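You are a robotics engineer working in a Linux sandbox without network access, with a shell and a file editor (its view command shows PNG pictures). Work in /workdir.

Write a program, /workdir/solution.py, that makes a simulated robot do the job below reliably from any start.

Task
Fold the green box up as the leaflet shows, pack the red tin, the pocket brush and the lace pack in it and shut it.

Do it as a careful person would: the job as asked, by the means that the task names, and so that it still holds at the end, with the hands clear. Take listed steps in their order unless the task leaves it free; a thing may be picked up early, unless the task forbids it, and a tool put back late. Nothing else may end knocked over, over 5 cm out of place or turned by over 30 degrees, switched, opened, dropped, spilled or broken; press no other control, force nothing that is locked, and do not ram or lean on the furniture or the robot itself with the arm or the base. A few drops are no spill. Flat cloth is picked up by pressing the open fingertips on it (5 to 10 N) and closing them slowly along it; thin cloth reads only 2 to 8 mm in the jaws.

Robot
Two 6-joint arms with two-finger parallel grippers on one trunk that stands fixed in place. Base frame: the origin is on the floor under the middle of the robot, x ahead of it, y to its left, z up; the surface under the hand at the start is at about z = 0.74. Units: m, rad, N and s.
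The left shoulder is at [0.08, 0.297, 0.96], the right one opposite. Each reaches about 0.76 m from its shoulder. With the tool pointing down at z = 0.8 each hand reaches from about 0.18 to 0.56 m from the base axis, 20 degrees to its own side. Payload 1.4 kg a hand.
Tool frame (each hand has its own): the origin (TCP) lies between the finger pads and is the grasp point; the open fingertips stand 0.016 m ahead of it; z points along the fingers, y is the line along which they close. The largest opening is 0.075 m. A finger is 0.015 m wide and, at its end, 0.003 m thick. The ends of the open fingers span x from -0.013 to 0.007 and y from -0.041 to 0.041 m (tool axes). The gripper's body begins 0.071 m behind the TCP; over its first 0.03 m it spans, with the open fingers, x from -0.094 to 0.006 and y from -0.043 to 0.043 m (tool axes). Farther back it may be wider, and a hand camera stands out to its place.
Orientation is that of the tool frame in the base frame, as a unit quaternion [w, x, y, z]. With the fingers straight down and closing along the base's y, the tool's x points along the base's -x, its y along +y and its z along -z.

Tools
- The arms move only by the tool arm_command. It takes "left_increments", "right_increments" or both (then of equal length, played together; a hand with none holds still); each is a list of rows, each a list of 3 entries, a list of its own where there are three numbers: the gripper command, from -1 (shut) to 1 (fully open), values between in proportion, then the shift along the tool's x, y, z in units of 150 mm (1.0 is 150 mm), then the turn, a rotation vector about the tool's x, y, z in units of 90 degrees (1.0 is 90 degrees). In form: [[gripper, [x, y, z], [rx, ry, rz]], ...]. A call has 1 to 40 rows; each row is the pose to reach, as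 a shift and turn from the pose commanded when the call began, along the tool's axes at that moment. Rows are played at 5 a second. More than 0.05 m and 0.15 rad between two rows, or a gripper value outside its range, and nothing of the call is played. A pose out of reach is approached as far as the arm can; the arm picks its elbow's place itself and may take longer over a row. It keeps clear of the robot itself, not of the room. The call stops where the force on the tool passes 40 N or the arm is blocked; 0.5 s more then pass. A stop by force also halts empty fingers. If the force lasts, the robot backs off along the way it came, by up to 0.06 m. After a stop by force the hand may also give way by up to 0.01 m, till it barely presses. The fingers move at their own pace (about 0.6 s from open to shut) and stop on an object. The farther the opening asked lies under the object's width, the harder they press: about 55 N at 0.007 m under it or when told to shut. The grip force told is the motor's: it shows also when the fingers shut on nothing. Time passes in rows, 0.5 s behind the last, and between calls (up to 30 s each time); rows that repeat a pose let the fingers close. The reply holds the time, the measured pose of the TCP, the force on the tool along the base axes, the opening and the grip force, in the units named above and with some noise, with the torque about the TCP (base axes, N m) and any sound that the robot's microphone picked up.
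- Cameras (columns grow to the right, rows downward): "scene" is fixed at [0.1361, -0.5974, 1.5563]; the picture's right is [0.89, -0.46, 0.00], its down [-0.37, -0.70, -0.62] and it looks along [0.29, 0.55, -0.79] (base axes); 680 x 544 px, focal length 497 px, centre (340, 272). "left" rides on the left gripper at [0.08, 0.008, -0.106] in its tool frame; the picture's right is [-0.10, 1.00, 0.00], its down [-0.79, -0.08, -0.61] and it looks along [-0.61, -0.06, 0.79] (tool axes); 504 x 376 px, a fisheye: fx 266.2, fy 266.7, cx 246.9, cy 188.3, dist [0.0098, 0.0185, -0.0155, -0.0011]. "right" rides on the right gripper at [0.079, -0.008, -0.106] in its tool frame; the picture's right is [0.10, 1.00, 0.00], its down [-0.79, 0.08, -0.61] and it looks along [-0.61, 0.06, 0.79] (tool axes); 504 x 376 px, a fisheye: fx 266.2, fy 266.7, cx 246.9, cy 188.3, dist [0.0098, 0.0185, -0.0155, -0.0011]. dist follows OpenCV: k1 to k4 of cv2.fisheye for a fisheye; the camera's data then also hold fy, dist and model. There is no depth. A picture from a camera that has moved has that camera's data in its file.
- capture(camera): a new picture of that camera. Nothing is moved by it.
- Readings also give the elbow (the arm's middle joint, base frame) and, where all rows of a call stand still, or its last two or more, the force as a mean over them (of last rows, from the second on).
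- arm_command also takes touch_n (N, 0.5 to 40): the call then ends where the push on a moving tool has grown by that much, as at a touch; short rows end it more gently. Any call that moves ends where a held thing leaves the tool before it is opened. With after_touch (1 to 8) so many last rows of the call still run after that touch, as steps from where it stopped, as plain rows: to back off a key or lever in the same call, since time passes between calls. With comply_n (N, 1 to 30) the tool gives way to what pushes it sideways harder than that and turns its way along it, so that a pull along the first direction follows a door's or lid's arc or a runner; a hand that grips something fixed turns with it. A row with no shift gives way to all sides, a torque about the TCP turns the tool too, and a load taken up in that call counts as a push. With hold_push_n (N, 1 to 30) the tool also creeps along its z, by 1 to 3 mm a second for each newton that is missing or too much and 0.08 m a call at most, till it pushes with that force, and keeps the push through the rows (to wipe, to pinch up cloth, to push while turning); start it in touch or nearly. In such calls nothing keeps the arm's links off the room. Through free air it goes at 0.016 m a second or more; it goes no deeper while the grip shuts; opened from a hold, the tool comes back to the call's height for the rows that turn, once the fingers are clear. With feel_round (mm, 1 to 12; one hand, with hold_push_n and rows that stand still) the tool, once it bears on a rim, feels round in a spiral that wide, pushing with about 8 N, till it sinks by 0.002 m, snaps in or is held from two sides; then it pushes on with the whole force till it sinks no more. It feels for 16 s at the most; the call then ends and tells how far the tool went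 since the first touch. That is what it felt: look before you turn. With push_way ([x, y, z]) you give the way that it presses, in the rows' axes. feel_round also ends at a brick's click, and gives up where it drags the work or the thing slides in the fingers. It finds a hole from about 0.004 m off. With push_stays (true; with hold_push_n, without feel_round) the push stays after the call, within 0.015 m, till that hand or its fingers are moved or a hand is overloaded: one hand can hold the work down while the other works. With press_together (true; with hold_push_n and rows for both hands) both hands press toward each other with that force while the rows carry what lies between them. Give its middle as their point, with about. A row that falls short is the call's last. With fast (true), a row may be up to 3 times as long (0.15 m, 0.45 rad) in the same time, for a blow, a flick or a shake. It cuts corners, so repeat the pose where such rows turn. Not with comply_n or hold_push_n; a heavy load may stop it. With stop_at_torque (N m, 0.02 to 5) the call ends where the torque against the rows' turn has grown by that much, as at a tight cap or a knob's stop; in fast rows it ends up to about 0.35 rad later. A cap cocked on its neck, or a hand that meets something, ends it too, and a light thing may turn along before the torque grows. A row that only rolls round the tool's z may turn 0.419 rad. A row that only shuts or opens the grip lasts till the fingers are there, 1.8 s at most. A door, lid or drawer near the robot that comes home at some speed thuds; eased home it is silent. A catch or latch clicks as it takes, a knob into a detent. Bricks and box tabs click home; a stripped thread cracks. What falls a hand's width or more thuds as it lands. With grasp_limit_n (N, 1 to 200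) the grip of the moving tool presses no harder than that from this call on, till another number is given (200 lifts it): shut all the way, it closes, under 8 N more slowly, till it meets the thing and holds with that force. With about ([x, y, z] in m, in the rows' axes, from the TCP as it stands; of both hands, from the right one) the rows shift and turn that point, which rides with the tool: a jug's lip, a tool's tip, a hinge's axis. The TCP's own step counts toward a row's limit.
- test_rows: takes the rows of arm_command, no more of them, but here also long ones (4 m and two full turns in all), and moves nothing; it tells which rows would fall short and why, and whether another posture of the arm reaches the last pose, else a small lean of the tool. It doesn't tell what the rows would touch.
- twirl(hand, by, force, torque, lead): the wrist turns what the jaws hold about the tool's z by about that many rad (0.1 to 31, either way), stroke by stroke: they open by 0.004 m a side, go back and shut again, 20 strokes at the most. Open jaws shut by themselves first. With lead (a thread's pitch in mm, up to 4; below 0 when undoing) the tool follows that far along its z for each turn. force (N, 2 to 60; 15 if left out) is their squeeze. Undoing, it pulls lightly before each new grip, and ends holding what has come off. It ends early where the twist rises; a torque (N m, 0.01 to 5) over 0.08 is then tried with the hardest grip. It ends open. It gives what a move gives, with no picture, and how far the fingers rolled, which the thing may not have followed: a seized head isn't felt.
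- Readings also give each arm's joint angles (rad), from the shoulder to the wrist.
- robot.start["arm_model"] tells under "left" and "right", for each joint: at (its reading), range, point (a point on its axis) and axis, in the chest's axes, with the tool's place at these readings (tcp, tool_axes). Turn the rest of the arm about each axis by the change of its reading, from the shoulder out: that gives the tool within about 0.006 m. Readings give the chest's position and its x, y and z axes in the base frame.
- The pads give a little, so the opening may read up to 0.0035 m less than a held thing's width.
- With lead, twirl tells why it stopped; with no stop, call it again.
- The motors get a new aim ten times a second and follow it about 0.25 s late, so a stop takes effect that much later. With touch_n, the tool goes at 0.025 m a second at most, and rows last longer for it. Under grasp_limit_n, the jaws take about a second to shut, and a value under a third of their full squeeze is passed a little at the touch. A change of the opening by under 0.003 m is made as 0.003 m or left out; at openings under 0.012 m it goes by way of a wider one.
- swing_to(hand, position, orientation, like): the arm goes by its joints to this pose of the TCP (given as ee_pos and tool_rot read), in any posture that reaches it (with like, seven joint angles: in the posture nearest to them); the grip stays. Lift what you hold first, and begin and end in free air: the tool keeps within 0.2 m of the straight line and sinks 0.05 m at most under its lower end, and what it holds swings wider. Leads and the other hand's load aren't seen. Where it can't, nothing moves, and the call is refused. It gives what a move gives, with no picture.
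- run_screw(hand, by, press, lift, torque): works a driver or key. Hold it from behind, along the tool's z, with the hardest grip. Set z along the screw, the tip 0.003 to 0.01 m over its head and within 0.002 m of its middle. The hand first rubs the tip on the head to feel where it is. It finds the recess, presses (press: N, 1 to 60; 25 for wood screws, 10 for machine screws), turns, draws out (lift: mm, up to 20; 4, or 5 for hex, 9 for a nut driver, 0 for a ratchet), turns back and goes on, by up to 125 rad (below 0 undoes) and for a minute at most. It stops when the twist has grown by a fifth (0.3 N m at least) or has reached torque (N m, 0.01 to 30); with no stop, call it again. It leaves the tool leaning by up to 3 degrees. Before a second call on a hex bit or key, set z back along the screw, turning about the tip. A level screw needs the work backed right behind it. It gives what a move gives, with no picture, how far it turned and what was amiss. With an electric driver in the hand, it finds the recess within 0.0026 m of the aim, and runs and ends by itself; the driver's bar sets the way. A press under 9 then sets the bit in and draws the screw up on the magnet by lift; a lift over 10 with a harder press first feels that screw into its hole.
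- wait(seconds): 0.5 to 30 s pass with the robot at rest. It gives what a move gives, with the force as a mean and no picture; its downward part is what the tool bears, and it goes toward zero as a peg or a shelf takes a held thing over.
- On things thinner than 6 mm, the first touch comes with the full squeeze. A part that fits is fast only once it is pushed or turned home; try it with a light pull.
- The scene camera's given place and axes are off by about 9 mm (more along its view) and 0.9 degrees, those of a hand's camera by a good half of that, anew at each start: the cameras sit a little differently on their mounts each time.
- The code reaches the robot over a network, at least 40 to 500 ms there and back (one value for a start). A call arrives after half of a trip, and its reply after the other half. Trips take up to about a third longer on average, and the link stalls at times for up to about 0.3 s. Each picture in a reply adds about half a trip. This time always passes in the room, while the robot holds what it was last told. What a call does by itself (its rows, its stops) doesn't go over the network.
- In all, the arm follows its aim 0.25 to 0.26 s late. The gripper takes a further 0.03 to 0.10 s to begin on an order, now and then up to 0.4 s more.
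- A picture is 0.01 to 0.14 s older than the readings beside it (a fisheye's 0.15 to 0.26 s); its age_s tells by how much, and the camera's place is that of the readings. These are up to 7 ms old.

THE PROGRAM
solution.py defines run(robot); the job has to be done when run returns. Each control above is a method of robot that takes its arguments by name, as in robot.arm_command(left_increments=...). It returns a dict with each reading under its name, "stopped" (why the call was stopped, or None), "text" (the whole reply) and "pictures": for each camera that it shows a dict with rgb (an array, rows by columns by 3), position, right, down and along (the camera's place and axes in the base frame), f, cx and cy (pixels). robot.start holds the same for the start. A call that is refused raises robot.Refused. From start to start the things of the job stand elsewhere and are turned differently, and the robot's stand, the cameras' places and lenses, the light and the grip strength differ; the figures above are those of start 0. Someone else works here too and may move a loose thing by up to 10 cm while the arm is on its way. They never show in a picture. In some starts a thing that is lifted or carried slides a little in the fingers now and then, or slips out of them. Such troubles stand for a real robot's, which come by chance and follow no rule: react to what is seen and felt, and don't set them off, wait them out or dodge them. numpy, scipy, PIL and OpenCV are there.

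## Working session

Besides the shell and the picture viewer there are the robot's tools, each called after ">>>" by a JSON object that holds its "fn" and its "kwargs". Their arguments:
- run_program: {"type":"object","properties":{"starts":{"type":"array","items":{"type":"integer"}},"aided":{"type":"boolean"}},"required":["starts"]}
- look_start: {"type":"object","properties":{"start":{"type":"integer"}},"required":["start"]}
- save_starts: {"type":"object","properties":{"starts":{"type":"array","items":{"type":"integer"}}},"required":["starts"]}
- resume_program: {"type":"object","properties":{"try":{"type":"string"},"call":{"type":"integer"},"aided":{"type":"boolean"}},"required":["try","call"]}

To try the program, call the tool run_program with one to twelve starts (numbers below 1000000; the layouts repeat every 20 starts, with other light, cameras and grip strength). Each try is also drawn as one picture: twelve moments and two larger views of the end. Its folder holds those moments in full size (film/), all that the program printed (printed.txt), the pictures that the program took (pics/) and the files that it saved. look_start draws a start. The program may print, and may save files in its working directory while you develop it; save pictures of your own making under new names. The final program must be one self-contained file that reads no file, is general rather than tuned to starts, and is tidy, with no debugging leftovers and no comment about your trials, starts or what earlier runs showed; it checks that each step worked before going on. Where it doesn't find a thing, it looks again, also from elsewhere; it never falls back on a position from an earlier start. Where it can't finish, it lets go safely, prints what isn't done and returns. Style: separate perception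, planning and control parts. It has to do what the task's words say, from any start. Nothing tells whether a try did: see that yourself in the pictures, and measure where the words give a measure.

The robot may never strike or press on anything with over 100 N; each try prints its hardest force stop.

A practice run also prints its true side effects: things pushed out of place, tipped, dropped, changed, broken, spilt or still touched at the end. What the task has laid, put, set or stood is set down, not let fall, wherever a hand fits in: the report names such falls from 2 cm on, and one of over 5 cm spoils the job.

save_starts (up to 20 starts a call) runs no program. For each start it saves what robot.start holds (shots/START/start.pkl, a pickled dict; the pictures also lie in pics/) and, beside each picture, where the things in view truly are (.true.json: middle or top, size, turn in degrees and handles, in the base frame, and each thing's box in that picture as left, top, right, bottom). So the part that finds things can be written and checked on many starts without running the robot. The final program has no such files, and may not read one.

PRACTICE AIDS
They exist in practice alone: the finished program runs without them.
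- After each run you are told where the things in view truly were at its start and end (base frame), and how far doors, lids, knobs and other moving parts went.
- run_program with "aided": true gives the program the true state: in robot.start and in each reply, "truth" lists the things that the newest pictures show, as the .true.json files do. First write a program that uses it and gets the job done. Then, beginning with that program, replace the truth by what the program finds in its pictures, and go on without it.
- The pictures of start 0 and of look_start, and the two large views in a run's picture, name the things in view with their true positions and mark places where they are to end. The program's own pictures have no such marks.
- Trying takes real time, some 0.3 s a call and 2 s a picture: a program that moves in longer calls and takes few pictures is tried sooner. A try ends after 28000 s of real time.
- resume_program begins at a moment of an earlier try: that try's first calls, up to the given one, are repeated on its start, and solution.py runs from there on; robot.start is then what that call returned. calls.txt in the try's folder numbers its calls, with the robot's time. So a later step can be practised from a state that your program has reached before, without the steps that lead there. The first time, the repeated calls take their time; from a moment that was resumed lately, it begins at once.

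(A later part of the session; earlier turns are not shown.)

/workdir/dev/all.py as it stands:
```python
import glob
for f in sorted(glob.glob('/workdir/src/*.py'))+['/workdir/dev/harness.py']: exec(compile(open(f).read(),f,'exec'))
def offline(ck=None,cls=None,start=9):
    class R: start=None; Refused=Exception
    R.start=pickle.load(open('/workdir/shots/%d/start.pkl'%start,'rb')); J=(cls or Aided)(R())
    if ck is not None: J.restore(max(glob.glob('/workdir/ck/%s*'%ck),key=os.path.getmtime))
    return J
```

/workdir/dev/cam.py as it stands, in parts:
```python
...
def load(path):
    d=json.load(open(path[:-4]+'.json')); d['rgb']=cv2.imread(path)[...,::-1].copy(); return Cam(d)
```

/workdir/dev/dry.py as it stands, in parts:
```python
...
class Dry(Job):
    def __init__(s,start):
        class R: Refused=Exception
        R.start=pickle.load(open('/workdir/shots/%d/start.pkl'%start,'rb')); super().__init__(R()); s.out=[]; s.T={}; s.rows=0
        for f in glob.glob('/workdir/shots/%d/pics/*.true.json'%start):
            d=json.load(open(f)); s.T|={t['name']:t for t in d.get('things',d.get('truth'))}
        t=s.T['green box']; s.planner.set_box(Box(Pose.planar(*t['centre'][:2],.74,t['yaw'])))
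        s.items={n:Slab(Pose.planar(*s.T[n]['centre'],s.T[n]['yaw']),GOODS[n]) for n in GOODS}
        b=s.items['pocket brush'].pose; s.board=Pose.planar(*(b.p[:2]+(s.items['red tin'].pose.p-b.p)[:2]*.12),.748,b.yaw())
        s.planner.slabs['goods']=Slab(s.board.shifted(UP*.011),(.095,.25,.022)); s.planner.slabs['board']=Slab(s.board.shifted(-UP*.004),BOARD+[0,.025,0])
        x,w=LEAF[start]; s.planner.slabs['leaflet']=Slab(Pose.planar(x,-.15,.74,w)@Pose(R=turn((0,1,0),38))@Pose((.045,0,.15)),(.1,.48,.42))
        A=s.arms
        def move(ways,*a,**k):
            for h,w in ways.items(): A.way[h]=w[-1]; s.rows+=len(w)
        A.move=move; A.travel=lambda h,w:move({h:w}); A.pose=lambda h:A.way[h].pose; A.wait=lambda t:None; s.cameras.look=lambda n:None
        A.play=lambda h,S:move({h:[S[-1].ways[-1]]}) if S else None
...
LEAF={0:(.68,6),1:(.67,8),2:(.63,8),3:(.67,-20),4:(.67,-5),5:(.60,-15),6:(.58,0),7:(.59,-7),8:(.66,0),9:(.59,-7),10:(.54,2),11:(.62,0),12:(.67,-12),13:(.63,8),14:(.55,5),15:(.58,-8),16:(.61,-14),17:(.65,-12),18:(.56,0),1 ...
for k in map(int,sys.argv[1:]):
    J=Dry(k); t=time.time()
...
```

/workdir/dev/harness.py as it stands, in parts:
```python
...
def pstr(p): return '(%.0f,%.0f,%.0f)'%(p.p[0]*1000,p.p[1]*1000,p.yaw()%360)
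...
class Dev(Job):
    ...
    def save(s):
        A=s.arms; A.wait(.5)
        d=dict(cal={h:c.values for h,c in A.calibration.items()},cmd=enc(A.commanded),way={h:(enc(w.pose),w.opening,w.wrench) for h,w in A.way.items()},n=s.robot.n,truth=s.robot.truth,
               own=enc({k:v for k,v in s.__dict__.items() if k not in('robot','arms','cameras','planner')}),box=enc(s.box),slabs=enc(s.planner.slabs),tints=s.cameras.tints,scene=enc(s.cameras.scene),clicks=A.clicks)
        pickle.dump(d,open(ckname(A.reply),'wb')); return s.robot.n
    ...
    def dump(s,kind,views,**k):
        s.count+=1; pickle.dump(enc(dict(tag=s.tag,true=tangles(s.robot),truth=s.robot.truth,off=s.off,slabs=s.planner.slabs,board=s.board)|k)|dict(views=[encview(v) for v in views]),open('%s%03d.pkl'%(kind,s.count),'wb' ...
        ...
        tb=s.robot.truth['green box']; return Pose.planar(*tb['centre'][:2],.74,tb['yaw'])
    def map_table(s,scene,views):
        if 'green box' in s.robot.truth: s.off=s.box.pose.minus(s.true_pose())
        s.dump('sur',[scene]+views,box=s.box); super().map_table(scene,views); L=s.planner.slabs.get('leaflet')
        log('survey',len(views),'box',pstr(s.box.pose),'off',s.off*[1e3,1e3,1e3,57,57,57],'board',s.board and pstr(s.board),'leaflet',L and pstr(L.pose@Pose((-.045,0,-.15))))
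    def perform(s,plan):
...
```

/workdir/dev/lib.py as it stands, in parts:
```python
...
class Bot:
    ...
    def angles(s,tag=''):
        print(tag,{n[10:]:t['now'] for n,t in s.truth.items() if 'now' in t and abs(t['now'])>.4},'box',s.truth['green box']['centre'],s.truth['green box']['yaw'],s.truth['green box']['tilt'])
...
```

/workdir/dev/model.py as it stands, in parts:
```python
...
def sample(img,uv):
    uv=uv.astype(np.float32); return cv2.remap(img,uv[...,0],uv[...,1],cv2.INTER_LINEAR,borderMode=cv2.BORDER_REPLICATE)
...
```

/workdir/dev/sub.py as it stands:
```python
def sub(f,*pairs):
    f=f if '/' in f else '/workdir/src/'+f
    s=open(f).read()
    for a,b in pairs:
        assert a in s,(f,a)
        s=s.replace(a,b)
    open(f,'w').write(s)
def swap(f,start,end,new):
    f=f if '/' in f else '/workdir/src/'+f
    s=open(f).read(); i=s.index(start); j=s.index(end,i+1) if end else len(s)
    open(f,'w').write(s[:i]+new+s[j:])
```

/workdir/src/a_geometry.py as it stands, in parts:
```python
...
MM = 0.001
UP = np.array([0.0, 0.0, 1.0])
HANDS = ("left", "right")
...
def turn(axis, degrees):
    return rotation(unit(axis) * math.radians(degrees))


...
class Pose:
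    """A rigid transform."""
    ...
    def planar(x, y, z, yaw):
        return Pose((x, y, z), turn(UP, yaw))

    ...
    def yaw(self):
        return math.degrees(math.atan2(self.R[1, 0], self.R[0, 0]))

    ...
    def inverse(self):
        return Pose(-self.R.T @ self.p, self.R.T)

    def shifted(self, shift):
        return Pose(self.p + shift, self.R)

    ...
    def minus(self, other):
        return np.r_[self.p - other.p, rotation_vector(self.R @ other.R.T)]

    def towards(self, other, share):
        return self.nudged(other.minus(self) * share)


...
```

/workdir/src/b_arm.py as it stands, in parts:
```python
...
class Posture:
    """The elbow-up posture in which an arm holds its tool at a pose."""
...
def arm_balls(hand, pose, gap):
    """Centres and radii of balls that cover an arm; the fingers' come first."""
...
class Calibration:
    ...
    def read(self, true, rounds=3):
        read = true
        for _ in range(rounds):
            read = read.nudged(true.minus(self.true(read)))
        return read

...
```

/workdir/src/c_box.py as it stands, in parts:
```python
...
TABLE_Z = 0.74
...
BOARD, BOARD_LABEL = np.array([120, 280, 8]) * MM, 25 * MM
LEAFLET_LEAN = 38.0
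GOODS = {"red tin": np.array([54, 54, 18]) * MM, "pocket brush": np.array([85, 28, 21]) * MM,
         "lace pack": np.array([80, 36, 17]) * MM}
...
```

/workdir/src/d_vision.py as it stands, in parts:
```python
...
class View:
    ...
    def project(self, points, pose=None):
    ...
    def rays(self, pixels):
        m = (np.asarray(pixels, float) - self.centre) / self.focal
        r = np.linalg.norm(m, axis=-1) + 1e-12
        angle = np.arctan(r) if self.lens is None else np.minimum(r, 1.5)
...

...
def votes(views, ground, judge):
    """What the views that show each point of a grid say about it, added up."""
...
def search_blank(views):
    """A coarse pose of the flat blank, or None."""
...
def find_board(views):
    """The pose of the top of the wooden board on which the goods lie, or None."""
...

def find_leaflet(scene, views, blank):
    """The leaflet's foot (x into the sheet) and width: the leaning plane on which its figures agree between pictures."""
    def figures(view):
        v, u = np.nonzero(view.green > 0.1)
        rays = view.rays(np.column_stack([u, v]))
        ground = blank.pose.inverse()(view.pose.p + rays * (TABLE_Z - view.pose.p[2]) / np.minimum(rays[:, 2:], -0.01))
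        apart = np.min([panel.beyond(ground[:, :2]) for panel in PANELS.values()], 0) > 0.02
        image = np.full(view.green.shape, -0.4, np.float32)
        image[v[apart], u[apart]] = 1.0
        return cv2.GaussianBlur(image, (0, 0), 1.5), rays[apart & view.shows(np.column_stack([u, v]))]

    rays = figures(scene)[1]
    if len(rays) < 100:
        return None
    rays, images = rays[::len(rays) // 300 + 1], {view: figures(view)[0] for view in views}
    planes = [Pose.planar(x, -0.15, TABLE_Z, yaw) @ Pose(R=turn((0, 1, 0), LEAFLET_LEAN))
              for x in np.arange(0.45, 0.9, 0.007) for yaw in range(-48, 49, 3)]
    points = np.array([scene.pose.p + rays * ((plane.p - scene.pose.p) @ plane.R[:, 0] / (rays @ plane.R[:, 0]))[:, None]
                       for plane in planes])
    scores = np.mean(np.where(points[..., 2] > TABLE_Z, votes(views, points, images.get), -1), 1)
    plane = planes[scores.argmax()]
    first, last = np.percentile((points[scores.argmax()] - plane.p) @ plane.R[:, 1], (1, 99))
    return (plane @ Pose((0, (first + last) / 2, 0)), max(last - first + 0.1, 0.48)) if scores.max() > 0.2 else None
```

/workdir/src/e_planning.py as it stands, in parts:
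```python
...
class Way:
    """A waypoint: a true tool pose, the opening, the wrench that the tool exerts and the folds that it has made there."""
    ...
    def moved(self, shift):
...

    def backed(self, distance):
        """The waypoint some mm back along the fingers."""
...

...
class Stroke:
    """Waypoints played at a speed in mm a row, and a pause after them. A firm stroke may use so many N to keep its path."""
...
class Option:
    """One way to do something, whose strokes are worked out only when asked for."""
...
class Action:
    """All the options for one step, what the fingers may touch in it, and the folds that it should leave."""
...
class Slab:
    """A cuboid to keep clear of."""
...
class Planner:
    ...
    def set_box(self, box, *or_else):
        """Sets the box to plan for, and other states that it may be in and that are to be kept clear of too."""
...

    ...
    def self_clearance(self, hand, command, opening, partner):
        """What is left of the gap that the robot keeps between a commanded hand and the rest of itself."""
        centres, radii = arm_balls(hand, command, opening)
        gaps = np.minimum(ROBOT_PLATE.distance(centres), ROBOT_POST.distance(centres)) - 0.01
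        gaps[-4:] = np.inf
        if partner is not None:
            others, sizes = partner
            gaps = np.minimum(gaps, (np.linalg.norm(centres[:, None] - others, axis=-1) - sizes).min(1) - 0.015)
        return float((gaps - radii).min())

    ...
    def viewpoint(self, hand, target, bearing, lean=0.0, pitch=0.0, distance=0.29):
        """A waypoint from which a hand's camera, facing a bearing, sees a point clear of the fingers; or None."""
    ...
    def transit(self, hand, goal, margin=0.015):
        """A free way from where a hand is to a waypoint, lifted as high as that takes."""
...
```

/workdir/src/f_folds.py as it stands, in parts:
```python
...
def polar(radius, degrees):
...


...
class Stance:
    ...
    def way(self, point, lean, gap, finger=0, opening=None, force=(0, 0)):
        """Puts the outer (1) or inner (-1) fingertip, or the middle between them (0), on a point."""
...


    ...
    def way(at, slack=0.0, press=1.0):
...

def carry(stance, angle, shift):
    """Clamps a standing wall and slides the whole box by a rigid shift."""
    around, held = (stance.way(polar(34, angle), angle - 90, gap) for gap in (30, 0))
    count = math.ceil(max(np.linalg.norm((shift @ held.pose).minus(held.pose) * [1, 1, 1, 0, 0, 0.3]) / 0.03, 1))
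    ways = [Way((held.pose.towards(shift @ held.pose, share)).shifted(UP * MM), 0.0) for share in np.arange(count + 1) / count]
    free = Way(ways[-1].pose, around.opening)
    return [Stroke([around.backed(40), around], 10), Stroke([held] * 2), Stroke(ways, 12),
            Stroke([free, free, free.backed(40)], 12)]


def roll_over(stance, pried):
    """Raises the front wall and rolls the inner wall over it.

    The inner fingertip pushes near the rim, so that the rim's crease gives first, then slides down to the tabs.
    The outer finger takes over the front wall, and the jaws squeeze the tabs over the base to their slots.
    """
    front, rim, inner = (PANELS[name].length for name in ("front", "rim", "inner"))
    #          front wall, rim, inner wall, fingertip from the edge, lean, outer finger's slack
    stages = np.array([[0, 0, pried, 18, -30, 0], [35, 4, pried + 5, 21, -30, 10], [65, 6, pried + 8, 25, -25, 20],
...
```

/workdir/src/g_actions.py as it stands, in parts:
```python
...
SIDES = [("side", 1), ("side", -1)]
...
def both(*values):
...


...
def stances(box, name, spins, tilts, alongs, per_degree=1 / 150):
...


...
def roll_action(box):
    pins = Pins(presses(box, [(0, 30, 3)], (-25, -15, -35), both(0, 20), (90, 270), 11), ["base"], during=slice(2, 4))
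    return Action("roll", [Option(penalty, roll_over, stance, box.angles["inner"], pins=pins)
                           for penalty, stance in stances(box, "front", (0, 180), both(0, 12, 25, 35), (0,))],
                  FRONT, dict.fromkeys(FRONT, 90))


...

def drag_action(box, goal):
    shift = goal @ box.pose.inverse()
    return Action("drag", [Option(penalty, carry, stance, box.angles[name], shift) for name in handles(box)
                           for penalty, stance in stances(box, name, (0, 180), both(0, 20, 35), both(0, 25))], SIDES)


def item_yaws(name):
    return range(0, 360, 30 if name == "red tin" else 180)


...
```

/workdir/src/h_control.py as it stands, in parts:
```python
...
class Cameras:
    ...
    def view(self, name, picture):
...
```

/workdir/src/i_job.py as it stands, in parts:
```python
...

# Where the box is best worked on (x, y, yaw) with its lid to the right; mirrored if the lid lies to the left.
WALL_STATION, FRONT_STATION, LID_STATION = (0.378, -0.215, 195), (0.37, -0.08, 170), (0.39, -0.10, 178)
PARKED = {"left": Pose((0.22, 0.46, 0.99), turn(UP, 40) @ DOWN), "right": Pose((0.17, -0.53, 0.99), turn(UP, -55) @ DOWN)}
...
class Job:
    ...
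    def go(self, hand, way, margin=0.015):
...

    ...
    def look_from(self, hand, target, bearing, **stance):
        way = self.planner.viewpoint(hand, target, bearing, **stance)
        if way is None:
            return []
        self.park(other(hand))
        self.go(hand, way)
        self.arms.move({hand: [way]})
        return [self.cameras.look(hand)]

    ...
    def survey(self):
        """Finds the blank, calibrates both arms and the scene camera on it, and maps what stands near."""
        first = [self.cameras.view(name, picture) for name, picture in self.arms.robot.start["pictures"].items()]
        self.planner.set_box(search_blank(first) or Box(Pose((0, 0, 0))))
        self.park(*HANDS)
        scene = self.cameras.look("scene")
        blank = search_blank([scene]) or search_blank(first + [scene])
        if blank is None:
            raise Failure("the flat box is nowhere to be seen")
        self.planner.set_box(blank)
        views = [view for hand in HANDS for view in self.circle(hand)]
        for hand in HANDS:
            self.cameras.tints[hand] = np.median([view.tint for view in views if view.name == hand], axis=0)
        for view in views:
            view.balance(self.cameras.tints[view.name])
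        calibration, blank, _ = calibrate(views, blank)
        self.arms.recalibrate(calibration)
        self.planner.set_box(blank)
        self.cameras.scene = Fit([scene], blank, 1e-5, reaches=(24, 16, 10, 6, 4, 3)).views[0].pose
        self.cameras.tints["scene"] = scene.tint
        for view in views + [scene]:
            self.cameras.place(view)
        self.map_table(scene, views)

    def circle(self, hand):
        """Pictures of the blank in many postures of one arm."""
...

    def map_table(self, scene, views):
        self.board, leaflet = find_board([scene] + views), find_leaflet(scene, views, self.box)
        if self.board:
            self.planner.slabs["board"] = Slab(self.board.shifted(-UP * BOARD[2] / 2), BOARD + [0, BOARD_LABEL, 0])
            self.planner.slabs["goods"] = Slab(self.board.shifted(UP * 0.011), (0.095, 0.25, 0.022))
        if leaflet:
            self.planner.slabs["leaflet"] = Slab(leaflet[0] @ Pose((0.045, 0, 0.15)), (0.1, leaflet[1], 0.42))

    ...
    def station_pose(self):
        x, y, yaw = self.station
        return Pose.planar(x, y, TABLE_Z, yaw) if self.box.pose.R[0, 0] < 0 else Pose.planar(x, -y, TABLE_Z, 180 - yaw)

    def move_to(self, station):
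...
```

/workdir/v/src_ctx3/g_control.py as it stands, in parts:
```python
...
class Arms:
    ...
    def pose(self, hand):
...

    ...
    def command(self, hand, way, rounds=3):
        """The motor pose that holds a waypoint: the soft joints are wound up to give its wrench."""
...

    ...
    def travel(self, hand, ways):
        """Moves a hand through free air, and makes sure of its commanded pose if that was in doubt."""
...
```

View /workdir/v/m.png

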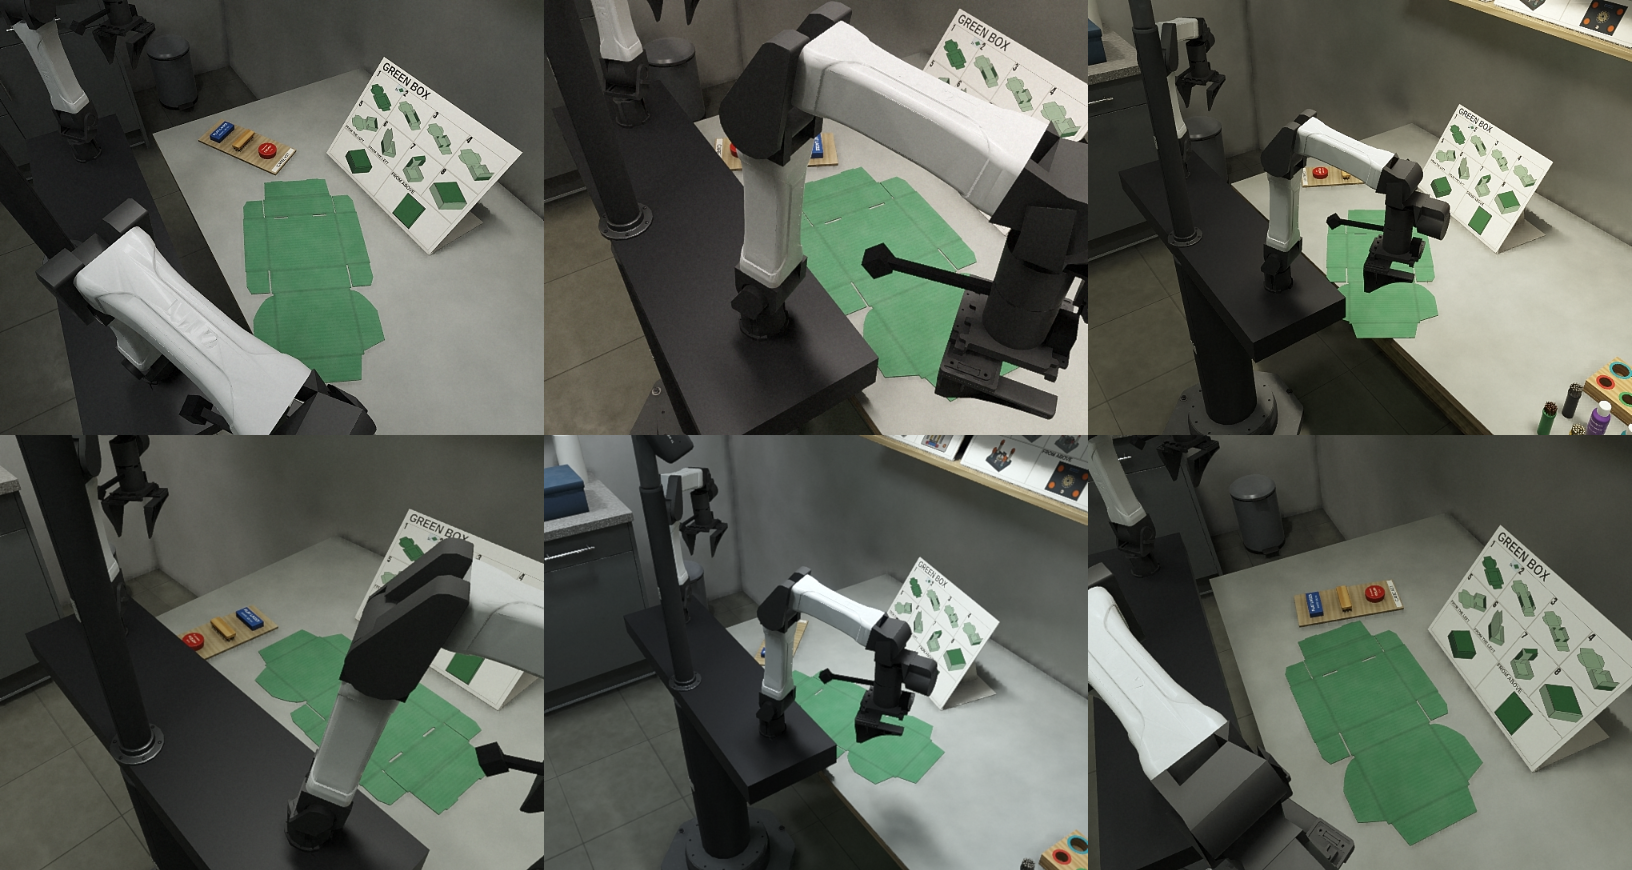

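```bash
cd /workdir; cat > dev/a9.py <<'E'
exec(open('/workdir/dev/all.py').read())
ims=[]
for r,px in (('046_start0',[(327,158),(429,254)]),('049_start11',[(1428-1088,632-435),(1533-1088,771-435)])):
    v=load(glob.glob('runs/%s/sur*.pkl'%r)[0])['views'][0]; R=v.rays(np.array(px)/.8); G=v.pose.p+R*(.743-v.pose.p[2])/R[:,2:]; d=G[0]-G[1]
    pl=Pose.planar(*G.mean(0)[:2],.74,math.degrees(math.atan2(d[1],d[0]))-90); print(pstr(pl),np.linalg.norm(d))
    pl=pl@Pose(R=turn((0,1,0),38)); yy,zz=np.meshgrid(np.arange(250,-250,-1),np.arange(360,-20,-1)); P=pl(np.stack([0*yy,yy,zz],-1)*MM); uv=v.project(P)
    im=sample(v.rgb,uv); ims.append(im[...,::-1]); g=(sample(v.green,uv)>.04).astype(np.uint8); n,l,st,c=cv2.connectedComponentsWithStats(g)
    print([(round(250-c[i,0]),round(360-c[i,1]),int(st[i,4]),round(float(np.median(sample(v.green,uv)[l==i])),2)) for i in range(1,n) if st[i,4]>500])
cv2.imwrite('v/m.png',np.hstack(ims))
E
python3 dev/a9.py
```

```text
(693,-87,7) 0.39817257333936823
[(70, 228, 2047, 0.07), (172, 221, 2760, 0.21), (-31, 226, 1914, 0.06), (-137, 223, 2452, 0.06), (164, 145, 2455, 0.07), (-30, 134, 2503, 0.07), (69, 138, 1914, 0.06), (-137, 135, 4125, 0.2), (111, 56, 4413, 0.22), (-89, 46, 4240, 0.26)]
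(676,-287,2) 0.40924352731557856
[(72, 221, 2032, 0.07), (-31, 220, 1939, 0.07), (-138, 219, 2477, 0.07), (175, 213, 2590, 0.22), (-32, 128, 2404, 0.07), (-140, 131, 4049, 0.21), (166, 137, 2376, 0.07), (68, 132, 1866, 0.06), (110, 50, 4140, 0.22), (-92, 43, 4012, 0.27)]
```

View /workdir/v/m.png

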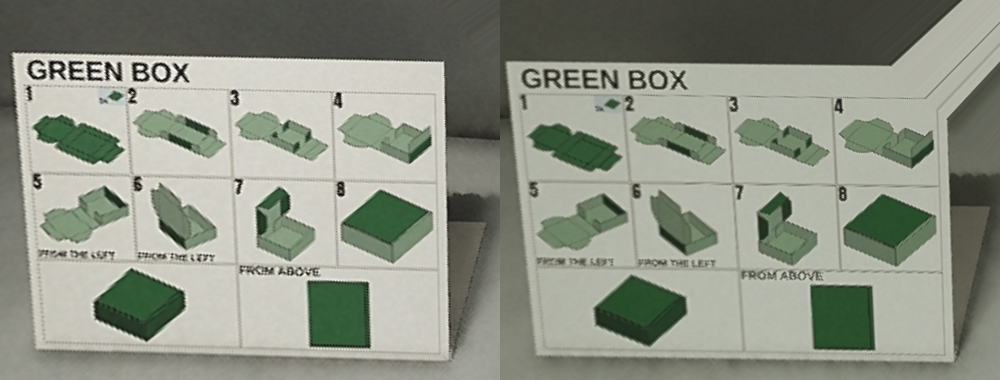

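```bash
cd /workdir; sed -i 's/^for r,px in/for LEAN in (25,30):\n  for r,px in/; s/turn((0,1,0),38)/turn((0,1,0),LEAN)/; s/,int(st\[i,4\]),round(float(np.median(sample(v.green,uv)\[l==i\])),2))/)/' dev/a9.py; python3 dev/a9.py
```

```text
(693,-87,7) 0.39817257333936823
[(43, 237), (140, 229), (-53, 234), (-153, 232), (144, 153), (-43, 142), (52, 146), (-146, 143), (103, 60), (-92, 49)]
(676,-287,2) 0.40924352731557856
[(41, 236), (-56, 235), (-156, 233), (139, 228), (-47, 141), (-150, 143), (143, 150), (49, 144), (102, 56), (-96, 48)]
(693,-87,7) 0.39817257333936823
[(54, 232), (153, 225), (-44, 230), (-147, 227), (152, 149), (-38, 138), (59, 142), (-142, 139), (106, 58), (-91, 47)]
(676,-287,2) 0.40924352731557856
[(53, 229), (-46, 227), (-149, 226), (153, 220), (-41, 135), (-146, 137), (153, 144), (57, 139), (105, 53), (-95, 45)]
```

```bash
cd /workdir; python3 - <<'E'
exec(open('dev/sub.py').read())
sub('c_box.py',("LEAFLET_LEAN = 38.0\n","LEAFLET, LEAFLET_LEAN = np.array([410, 315]) * MM, 30.0\n"))
swap('d_vision.py','def find_leaflet(',None,'''def find_leaflet(views):
    """The middle of the leaflet's foot (x into the sheet, z up along it), found by its rows of green figures; or None."""
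    columns = (152, 55, -43, -146)
    figures = [(y, z) for y in columns for z in (140, 227)] + [(105, 55), (-93, 46)]
    gaps = [(y, z) for y in (103, 5, -93) for z in (165, 255)] + [(y, 50) for y in (175, 25, -30, -160)]
    step, across = 6 * MM, np.arange(-110, 111)
    heights = sorted({z for _, z in figures + gaps})
    sheet = np.array([[(0, y * step, z * MM) for y in across] for z in heights])
    planes = [Pose.planar(x, -0.15, TABLE_Z, yaw) @ Pose(R=turn((0, 1, 0), LEAFLET_LEAN))
              for x in np.arange(0.45, 0.85, 0.008) for yaw in range(-36, 37, 4)]
    evidence = votes(views, np.array([plane(sheet) for plane in planes]), lambda view: np.where(view.green > 0.04, 1.0, -1.0))

    def mean(spots):
        return np.mean([np.roll(evidence[:, heights.index(z)], -round(y * MM / step), 1) for y, z in spots], 0)

    scores = (mean(figures) - mean(gaps))[:, 35:-35]
    plane, shift = np.unravel_index(scores.argmax(), scores.shape)
    return planes[plane] @ Pose((0, across[35 + shift] * step, 0)) if scores.max() > 1.2 else None

''')
sub('i_job.py',("def map_table(self, scene, views):\n        self.board, leaflet = find_board([scene] + views), find_leaflet(scene, views, self.box)","def map_table(self, views):\n        self.board, leaflet = find_board(views), find_leaflet(views)"),
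("self.map_table(scene, views)","self.map_table([scene] + views)"),
("Slab(leaflet[0] @ Pose((0.045, 0, 0.15)), (0.1, leaflet[1], 0.42))","Slab(leaflet @ Pose((0.045, 0, LEAFLET[1] / 2 - 0.03)), (0.1, *(LEAFLET + [0.02, 0.08])))"))
sub('/workdir/dev/harness.py',("def map_table(s,scene,views):","def map_table(s,views):"),("s.dump('sur',[scene]+views,box=s.box); super().map_table(scene,views)","s.dump('sur',views,box=s.box); super().map_table(views)"),("Pose((-.045,0,-.15))","Pose((-.045,0,-.1275))"))
E
cat > dev/a9.py <<'E'
src=open('/workdir/dev/all.py').read(); exec(src)
exec(open('src/d_vision.py').read().split('def find_leaflet')[1].join(['def find_leaflet','']).replace('if scores.max() > 1.2 else None',', scores.max()'))
for r in ('046_start0','046_start14','049_start1','049_start6','049_start10','049_start11'):
    d=load(glob.glob('runs/%s/sur*.pkl'%r)[0]); V=d['views']; t=time.time(); o=[find_leaflet(x) for x in (V,V[:1],V[1:7],V[7:])]
    print(r,pstr(d['box'].pose),*['%s %.1f'%(pstr(a),b) for a,b in o],'%.1fs'%(time.time()-t),V[0].pose.p*1000)
E
python3 dev/a9.py
```

```text
046_start0 (467,-114,159) (694,-90,4) 9.1 (686,-90,4) 2.0 (705,-109,12) 4.1 (658,-78,0) 3.7 4.3s [ 152.1 -587.3 1554.8]
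046_start14 (359,-154,176) (575,-84,356) 5.5 (610,-30,356) 0.7 (501,-221,328) 2.6 (572,-79,352) 2.7 4.3s [-100.4 -723.9 1474.7]
049_start1 (425,-235,143) (697,-276,356) 5.9 (724,-240,356) 1.7 (697,-276,356) 3.4 (701,-271,16) 1.6 4.4s [ -445.8 -1256.8  1811.1]
049_start6 (381,-192,356) (579,-138,356) 7.2 (839,216,328) 0.6 (579,-138,356) 4.3 (570,-144,0) 3.1 4.8s [-218.  -524.9 1484.8]
049_start10 (280,-214,197) (583,-203,348) 5.8 (578,-203,352) 1.4 (567,-216,4) 2.4 (564,-189,340) 2.6 4.0s [ -438.  -1285.7  1880.4]
049_start11 (453,-180,183) (674,-294,0) 13.8 (668,-294,4) 2.0 (685,-306,4) 5.7 (660,-300,4) 6.3 5.0s [ 252.9 -723.6 1542. ]
```

```bash
cd /workdir; python3 - <<'E'
exec(open('dev/sub.py').read())
sub('d_vision.py',("scores.max() > 1.2 else","scores.max() > 2.0 else"))
swap('f_folds.py','def carry(','def roll_over(','''def carry(stance, angle, lean, shift):
    """Clamps a standing wall and slides the whole box by a rigid shift."""
    opening = 28 + 24 * abs(math.cos(math.radians(angle - lean)))
    around, held = stance.way(polar(46, angle) - polar(12, 90 + lean), lean, opening), stance.way(polar(34, 90 + lean), lean, 0)
    count = math.ceil(max(np.linalg.norm((shift @ held.pose).minus(held.pose) * [1, 1, 1, 0, 0, 0.3]) / 0.03, 1))
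    ways = [Way((held.pose.towards(shift @ held.pose, share)).shifted(UP * MM), 0.0) for share in np.arange(count + 1) / count]
    free = around.moved(shift)
    return [Stroke([around.backed(40), around], 10), Stroke([held] * 2, 4), Stroke(ways, 12), Stroke([free] * 2, 4),
            Stroke([free.backed(40)], 12)]


''')
swap('g_actions.py','def drag_action(','def item_yaws(','''def drag_action(box, goal):
    shift = goal @ box.pose.inverse()
    return Action("drag", [Option(penalty + abs(90 + lean - box.angles[name]) / 150, carry, stance, box.angles[name], lean, shift)
                           for name in handles(box) for lean in both(0, 18) if 90 + lean - box.angles[name] < 36
                           for penalty, stance in stances(box, name, (0, 180), both(0, 20, 35), both(0, 25))], SIDES)


''')
E
cat > dev/a9.py <<'E'
exec(open('/workdir/dev/all.py').read())
exec(open('src/d_vision.py').read().split('def find_leaflet')[1].join(['def find_leaflet','']).replace('if scores.max() > 2.0 else None',', scores.max()'))
def own(h,pose):
    c,r=arm_balls(h,pose,.075); D=np.linalg.norm(c[:-11,None]-c[-5:],axis=-1)-r[:-11,None]-r[-5:]; return D.min()*1000
J=offline(start=18); first=[J.cameras.view(n,p) for n,p in J.arms.robot.start['pictures'].items()]; J.planner.set_box(search_blank(first))
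def lf(hand,target,bearing,**k):
    w=J.planner.viewpoint(hand,target,bearing,**k)
    if w: c=J.arms.command(hand,w); print(hand,c.p*1000,'own %.0f self %.0f'%(own(hand,c),1000*J.planner.self_clearance(hand,c,.075,None)),np.degrees(Posture(hand,c).joints))
    return [1] if w else []
J.look_from=lf; J.circle('right'); print([own(h,PARKED[h]) for h in HANDS])
L={}
for k in range(20):
    J=offline(start=k); first=[J.cameras.view(n,p) for n,p in J.arms.robot.start['pictures'].items()]; a,b=find_leaflet(first); L[k]=(*np.round(a.p[:2],3).tolist(),round(a.yaw())); print(k,pstr(a),'%.1f'%b,np.round([v.pose.p for v in first if v.name=='scene'][0],1),end=' | ')
print(L)
E
python3 dev/a9.py; cat runs/049_start18/calls.txt | tail -14 | tr '\n' ';'
```

```text
right [ 217.1 -390.3  875.8] own 46 self 12 [-30.3 -13.  139.   58.4 -14.3  98.4]
right [ 230.9 -320.4  883.5] own 4 self 50 [-25.9 -16.9 142.6  48.7  27.6 -32.1]
right [ 194.6 -408.5  845. ] own 11 self 24 [-28.9   1.4 137.5  45.9 -14.2  14.8]
right [ 203.8 -316.8  909.6] own 22 self 11 [ 27.  -15.2 140.   62.5 -21.1 -29.7]
right [ 313.2 -290.   852.1] own 124 self 91 [  2.2   5.2 128.3  48.6  14.8 -89.1]
[np.float64(55.21153501710116), np.float64(71.05000364420549)]
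0 (703,-108,4) 2.6 [ 0.1 -0.6  1.6] | 1 (714,-209,352) 2.3 [-0.4 -1.3  1.8] | 2 (598,-168,348) 3.4 [-0.4 -0.7  1.6] | 3 (713,-80,348) 3.3 [0.4 0.9 1.5] | 4 (730,-156,4) 2.4 [ 0.2 -0.6  1.5] | 5 (620,-308,12) 3.1 [ 0.3 -1.3  1.6] | 6 (640,-126,4) 2.6 [-0.2 -0.5  1.5] | 7 (623,-192,356) 2.0 [ 0.1 -0.6  1.5] | 8 (709,-198,4) 3.2 [ 0.  -0.9  1.7] | 9 (640,-138,8) 3.3 [-0.1  0.4  1.7] | 10 (588,-215,348) 2.8 [-0.4 -1.3  1.9] | 11 (667,-328,8) 2.9 [ 0.2 -0.7  1.5] | 12 (725,-227,8) 2.4 [ 0.4 -1.2  1.5] | 13 (685,-222,356) 2.7 [ 0.2 -0.8  1.4] | 14 (581,-102,356) 2.8 [-0.1 -0.7  1.5] | 15 (614,-210,4) 2.6 [-0.  -0.9  1.7] | 16 (665,-220,12) 3.4 [ 0.2 -0.8  1.4] | 17 (721,-220,12) 2.2 [ 0.4 -0.9  1.5] | 18 (613,-330,356) 2.9 [ 0.1 -0.8  1.5] | 19 (607,-174,352) 2.3 [-0.1 -0.2  2.1] | {0: (0.703, -0.108, 4), 1: (0.714, -0.209, -8), 2: (0.598, -0.168, -12), 3: (0.713, -0.08, -12), 4: (0.73, -0.156, 4), 5: (0.62, -0.308, 12), 6: (0.64, -0.126, 4), 7: (0.623, -0.192, -4), 8: (0.709, -0.198, 4), 9: (0.64, -0.138, 8), 10: (0.588, -0.215, -12), 11: (0.667, -0.328, 8), 12: (0.725, -0.227, 8), 13: (0.685, -0.222, -4), 14: (0.581, -0.102, -4), 15: (0.614, -0.21, 4), 16: (0.665, -0.22, 12), 17: (0.721, -0.22, 12), 18: (0.613, -0.33, -4), 19: (0.607, -0.174, -8)}
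18 33.2 s capture;19 35.2 s arm_command;20 36.0 s arm_command;21 36.0 s capture;22 42.4 s arm_command;23 46.4 s arm_command;24 47.2 s arm_command;25 47.2 s capture;26 50.8 s arm_command;27 51.6 s arm_command;28 52.4 s arm_command;29 55.0 s arm_command;30 55.9 s swing_to;31 55.9 s capture;
```

```bash
cd /workdir; python3 - <<'E'
exec(open('dev/sub.py').read())
sub('e_planning.py',('''        gaps[-4:] = np.inf
''','''        gaps[-4:] = np.inf
        gaps[:-11] = np.minimum(gaps[:-11], np.linalg.norm(centres[:-11, None] - centres[-5:], axis=-1).min(1) - 0.06)
'''))
sub('i_job.py',('''        self.go(hand, way)
        self.arms.move({hand: [way]})
''','''        if self.arms.travel(hand, self.planner.transit(hand, way)):
            return []
        self.arms.move({hand: [way]})
'''),('''        self.planner.set_box(blank)
        views = [view for''','''        self.planner.set_box(blank)
        self.map_table(first + [scene])
        views = [view for'''))
sub('/workdir/dev/harness.py',("    def map_table(s,views):\n","    def map_table(s,views):\n        if not s.cameras.scene: return super().map_table(views)\n"))
swap('/workdir/dev/dry.py',"        x,w=LEAF[start]","        A=s.arms","""        x,y,w=LEAF[start]; s.planner.slabs['leaflet']=Slab(Pose.planar(x,y,.74,w)@Pose(R=turn((0,1,0),30))@Pose((.045,0,.1275)),(.1,.43,.395))
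""")
swap('/workdir/dev/dry.py',"LEAF={","for k in map","""LEAF={0: (0.694, -0.09, 4), 1: (0.697, -0.276, -4), 2: (0.598, -0.168, -12), 3: (0.713, -0.08, -12), 4: (0.73, -0.156, 4), 5: (0.62, -0.308, 12), 6: (0.579, -0.138, -4), 7: (0.623, -0.192, -4), 8: (0.709, -0.198, 4), 9: (0.62, -0.138, 8), 10: (0.583, -0.203, -12), 11: (0.674, -0.294, 0), 12: (0.725, -0.227, 8), 13: (0.685, -0.222, -4), 14: (0.575, -0.084, -4), 15: (0.614, -0.21, 4), 16: (0.665, -0.22, 12), 17: (0.721, -0.22, 12), 18: (0.613, -0.33, -4), 19: (0.607, -0.174, -8)}
""")
E
(python3 dev/dry.py 6 10 11 18 14 0 1 2 3 4 > v/d1.txt &  python3 dev/dry.py 5 7 8 9 12 13 15 16 17 19 > v/d2.txt; wait); cat v/d1.txt v/d2.txt | sed 's/ rows.*//; s/dra[0-9L]* //g'
```

```text
6 cal12 pry9 swi9 (363,-165,345) pry7 swi8 pre9 pre9 | FAIL neither hand can reach to ear 2s
10 cal9 pry8 swi8 (363,-235,187) (393,-215,179) pry9 (378,-175,171) swi7 pre9 swi9 pre9 | ear7 ear9 ear9 (378,-295,195) ear8 | pry5 (400,-100,154) rolL4 sea9 | (390,-100,178) pry9 swi9 pry8 swi9 fol9 pry9 swi9 fol9 | lif9 rai7 | redl8 pocl8 lacr5 | shu6 | 33s
11 cal12 pry8 swi7 (378,-215,195) pry9 swi9 pre9 (378,-215,203) swiL7 pre9 | ear9 (378,-195,187) ear7 ear9 (378,-235,203) ear7 | pry5 (355,-200,170) rolL3 sea9 | (390,-100,178) pry9 swi9 pry8 swi9 fol9 pry9 swi9 fol9 | lif9 rai7 | redl7 pocl8 lacl5 | shu6 | 33s
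18 cal8 pry9 swi9 (378,-215,195) pry7 (378,-175,195) swiL7 pre9 pre9 | ear9 (378,-195,187) ear7 ear9 (378,-295,195) ear8 | pry5 (400,-160,154) rolL4 sea9 | (390,-100,178) pry9 swi9 pry8 swi9 fol9 pry9 swi9 fol9 | lif9 rai7 | redl8 pocl8 lacr5 | shu6 | 27s
14 cal12 pry9 swi9 (378,-215,195) pry7 (378,-215,203) swiL7 pre9 pre9 | ear9 (378,-195,187) ear7 ear9 (378,-235,203) ear7 | pry5 (400,-160,154) rolL4 sea9 | (390,-100,178) pry9 swi9 pry8 swi9 fol9 pry9 swi9 fol9 | lif9 rai7 | redl8 pocl8 lacl5 | shu6 | 33s
0 cal12 pry8 swi7 (378,-215,195) pry9 swi9 pre9 (378,-215,203) swiL7 pre9 | ear9 (378,-195,187) ear7 ear9 (378,-235,203) ear7 | pry5 (370,-80,170) rolL7 sea9 | (390,-100,178) pry9 swi9 pry8 swi9 fol9 pry9 swi9 fol9 | lif9 rai7 | redl8 pocl8 lacl5 | shu6 | 9s
1 cal12 pry9 swi8 (378,-215,195) pry9 swi9 pre9 (378,-215,203) swiL7 pre9 | ear9 (378,-195,187) ear7 ear9 (378,-235,203) ear7 | pry5 (370,-80,170) rolL7 sea9 | (390,-100,178) pry9 swi9 pry8 swi9 fol9 pry9 swi9 fol9 | lif9 rai7 | redl8 pocl6 rake lacl6 | shu6 | 9s
2 cal12 pry9 swi8 (378,-215,187) pry9 swi9 pre9 pre9 | ear9 ear5 ear9 (378,-295,195) ear8 | pry5 (355,-140,178) rolL4 sea9 | (390,-100,178) pry9 swi9 pry8 swi9 fol9 pry9 swi9 fol9 | lif9 rai7 | redl8 pocl8 lacl5 | shu6 | 32s
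3 cal12 pry2 swi7 (378,-215,195) pry9 swi9 pre9 pre9 | ear9 (378,-195,187) ear7 ear9 (378,-235,203) ear7 | pry5 (370,-80,170) rolL7 sea9 | (390,-100,178) pry9 swi9 pry8 swi9 fol9 pry9 swi9 fol9 | lif9 rai7 | redl8 pocl8 lacl5 | shu6 | 9s
4 cal12 pry7 swi7 (378,-215,195) pry9 swi9 pre9 (378,-215,203) swiL7 pre9 | ear9 (378,-195,187) ear7 ear9 (378,-235,203) ear7 | pry5 (385,-120,162) rolL4 sea9 | (390,-100,178) pry9 swi9 pry8 swi9 fol9 pry9 swi9 fol9 | lif9 rai7 | redl8 pocl8 lacl4 | shu6 | 50s
5 cal12 pry8 swi7 (378,-215,195) pry9 swi9 pre9 (378,-215,203) swiL7 pre9 | ear9 (378,-195,187) ear7 ear9 (378,-235,203) ear7 | pry5 (370,-80,170) rolL7 sea9 | (390,-100,178) pry9 swi9 pry8 swi9 fol9 pry9 swi9 fol9 | lif9 rai7 | redl7 pocl8 lacl5 | shu6 | 9s
7 cal12 pry8 swi7 (378,-215,195) pry9 swi9 pre9 (363,-195,195) swiL7 pre9 | ear9 (378,-195,187) ear7 ear9 (378,-255,203) ear9 | pry5 (370,-80,170) rolL7 sea9 | (390,-100,178) pry9 swi9 pry8 swi9 fol9 pry9 swi9 fol9 | lif9 rai7 | redl8 pocl8 lacl4 | shu6 | 11s
8 cal12 pry2 swiL6 (378,-215,195) pry9 swi9 pre9 (378,-215,203) swiL7 pre9 | ear9 (378,-195,187) ear7 ear9 (378,-235,203) ear7 | pry5 (370,-80,170) rolL7 sea9 | (390,-100,178) pry9 swi9 pry8 swi9 fol9 pry9 swi9 fol9 | lif9 rai7 | redl8 rake pocl6 rake lacl6 | shu6 | 10s
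9 cal12 pry9 swi9 (378,-215,195) pry7 (378,-215,203) swiL7 pre9 pre9 | ear9 (378,-195,187) ear7 ear9 (378,-235,203) ear7 | pry5 (355,-140,178) rolL4 sea9 | (390,-100,178) pry9 swi9 pry8 swi9 fol9 pry9 swi9 fol9 | lif9 rai7 | redl8 pocl8 lacl5 | shu6 | 40s
12 cal12 pry7 swi7 (378,-215,195) pry9 swi9 pre9 (378,-215,203) swiL7 pre9 | ear9 (378,-195,187) ear7 ear9 (378,-235,203) ear7 | pry5 (385,-60,202) rolL5 sea9 | (390,-100,178) pry9 swi9 pry8 swi9 fol9 pry9 swi9 fol9 | lif9 rai7 | redl8 pocl8 lacl5 | shu6 | 34s
13 cal12 pry8 swi7 (378,-215,195) pry9 swi9 pre9 (378,-215,203) swiL7 pre9 | ear9 (378,-195,187) ear7 ear9 (378,-235,203) ear7 | pry5 (370,-120,186) rolL4 sea9 | (390,-100,178) pry9 swi9 pry8 swi9 fol9 pry9 swi9 fol9 | lif9 rai7 | redl8 pocl8 rake lacl4 | shu6 | 41s
15 cal12 pry9 swi8 (378,-215,195) pry9 swi9 pre9 pre9 | ear9 (378,-195,187) ear7 ear9 (378,-235,203) ear7 | pry5 (370,-80,170) rolL7 sea9 | (390,-100,178) pry9 swi9 pry8 swi9 fol9 pry9 swi9 fol9 | lif9 rai7 | redl8 pocl8 lacl5 | shu6 | 8s
16 cal12 pry8 swiL8 (378,-215,195) pry9 swi9 pre9 pre9 | ear9 (378,-195,187) ear7 ear9 (378,-235,203) ear7 | pry5 (355,-100,170) rolL5 sea9 | (390,-100,178) pry9 swi9 pry8 swi9 fol9 pry9 swi9 fol9 | lif9 rai7 | redl8 pocl8 lacl5 | shu6 | 34s
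17 cal12 pry9 swi8 (378,-215,195) pry9 swi9 pre9 pre9 | ear9 (378,-195,187) ear7 ear9 (378,-235,203) ear7 | pry5 (385,-80,202) rolL5 sea9 | (390,-100,178) pry9 swi9 pry8 swi9 fol9 pry9 swi9 fol9 | lif9 rai7 | redl0 pocl6 lacl4 | shu6 | 31s
19 cal11 pry9 swi9 (378,-235,195) pry7 (363,-175,195) swiL7 pre9 swi8 pre9 | ear9 ear5 (378,-235,195) ear9 (378,-275,203) ear9 | pry5 (445,-140,162) rolL4 sea9 | (390,-100,178) pry9 swi9 pry8 swi9 fol9 pry9 swi9 fol9 | lif9 rai7 | redr8 pocr8 lacl5 | shu6 | 27s
```

```bash
cd /workdir; python3 - <<'E'
exec(open('dev/sub.py').read())
sub('i_job.py',('''        return Pose.planar(x, y, TABLE_Z, yaw) if self.box.pose.R[0, 0] < 0 else Pose.planar(x, -y, TABLE_Z, 180 - yaw)
''','''        if self.box.pose.R[0, 0] > 0:
            y, yaw = (y, yaw - 180) if self.station == WALL_STATION else (-y, 180 - yaw)
        return Pose.planar(x, y, TABLE_Z, yaw)
'''),("mirrored if the lid lies to the left","turned or mirrored if the lid lies to the left"))
sub('g_actions.py',("[(0, 30, 3)], (-25, -15, -35), both(0, 20), (90, 270), 11)","[(0, 30, 3), (0, 18, 3)], (-25, -18, -32), both(0, 20), (90, 270), 11)"))
E
(python3 dev/dry.py 6 10 11 > v/d1.txt &  python3 dev/dry.py 19 9 4 > v/d2.txt; wait); cat v/d1.txt v/d2.txt | sed 's/ rows.*//; s/dra[0-9L]* //g'
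```

```text
6 cal12 pry9 swi9 (378,-215,15) pry7 (378,-175,15) swiL7 pre9 pre9 | (393,-235,23) ear7 ear9 (378,-195,7) ear7 ear9 | pry5 rol9 sea9 | (390,-160,354) (390,-180,2) pryL8 swiL8 (390,-120,2) pryL7 swiL8 folL9 pryL9 swiL8 folL9 | lifL5 (450,0,354) raiL9 | redl7 pocl8 rake rake FAIL the lace pack is out of reach 16s
10 cal9 pry8 swi8 (363,-235,187) (393,-215,179) pry9 (378,-175,171) swi7 pre9 swi9 pre9 | ear7 ear9 ear9 (378,-295,195) ear8 | pry5 (370,-140,162) rolL7 sea9 | (390,-100,178) pry9 swi9 pry8 swi9 fol9 pry9 swi9 fol9 | lif9 rai7 | redl8 pocl8 lacr5 | shu6 | 16s
11 cal12 pry8 swi7 (378,-215,195) pry9 swi9 pre9 (378,-215,203) swiL7 pre9 | ear9 (378,-195,187) ear7 ear9 (378,-235,203) ear7 | pry5 (370,-220,162) rolL7 sea9 | (390,-100,178) pry9 swi9 pry8 swi9 fol9 pry9 swi9 fol9 | lif9 rai7 | redl7 pocl8 lacl5 | shu6 | 11s
19 cal11 pry9 swi9 (378,-235,195) pry7 (363,-175,195) swiL7 pre9 swi8 pre9 | ear9 ear5 (378,-235,195) ear9 (378,-275,203) ear9 | pry5 (400,-140,154) rolL8 sea9 | (390,-100,178) pry9 swi9 pry8 swi9 fol9 pry9 swi9 fol9 | lif9 rai7 | redr8 pocr8 lacl5 | shu6 | 11s
9 cal12 pry9 swi9 (378,-215,195) pry7 (378,-215,203) swiL7 pre9 pre9 | ear9 (378,-195,187) ear7 ear9 (378,-235,203) ear7 | pry5 (370,-140,178) rolL8 sea9 | (390,-100,178) pry9 swi9 pry8 swi9 fol9 pry9 swi9 fol9 | lif9 rai7 | redl8 pocl8 lacl5 | shu6 | 9s
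4 cal12 pry7 swi7 (378,-215,195) pry9 swi9 pre9 (378,-215,203) swiL7 pre9 | ear9 (378,-195,187) ear7 ear9 (378,-235,203) ear7 | pry5 (370,-120,162) rolL8 sea9 | (390,-100,178) pry9 swi9 pry8 swi9 fol9 pry9 swi9 fol9 | lif9 rai7 | redl8 pocl8 lacl4 | shu6 | 9s
```

```bash
cd /workdir
cat > dev/a9.py <<'E'
exec(open('/workdir/dev/all.py').read())
ims=[]
for r,n,k in (('049_start1',15,0),('049_start1',23,0),('049_start1',49,0),('049_start1',61,0),('046_start0',73,2),('046_start0',77,0)):
    d=load('runs/%s/obs%03d.pkl'%(r,n)); v=d['views'][k]; ims.append(v.rgb[...,::-1]); print([x.name for x in d['views']],d['tag'])
cv2.imwrite('v/m.png',np.vstack([np.hstack(ims[:3]),np.hstack(ims[3:])]))
E
python3 dev/a9.py
```

```text
['right', 'scene', 'right'] press r r1.00 p0.00#0
['right', 'scene', 'right'] ear r r1.00 p0.00#0 pin
['left', 'scene', 'left'] roll l r1.00 p0.17#4 pin
['right', 'scene', 'right'] swing r r1.00 p0.17#2
['right', 'scene', 'right'] press r r1.00 p0.13#12
['right', 'scene', 'right'] lift r r1.00 p0.10#18 pin
```

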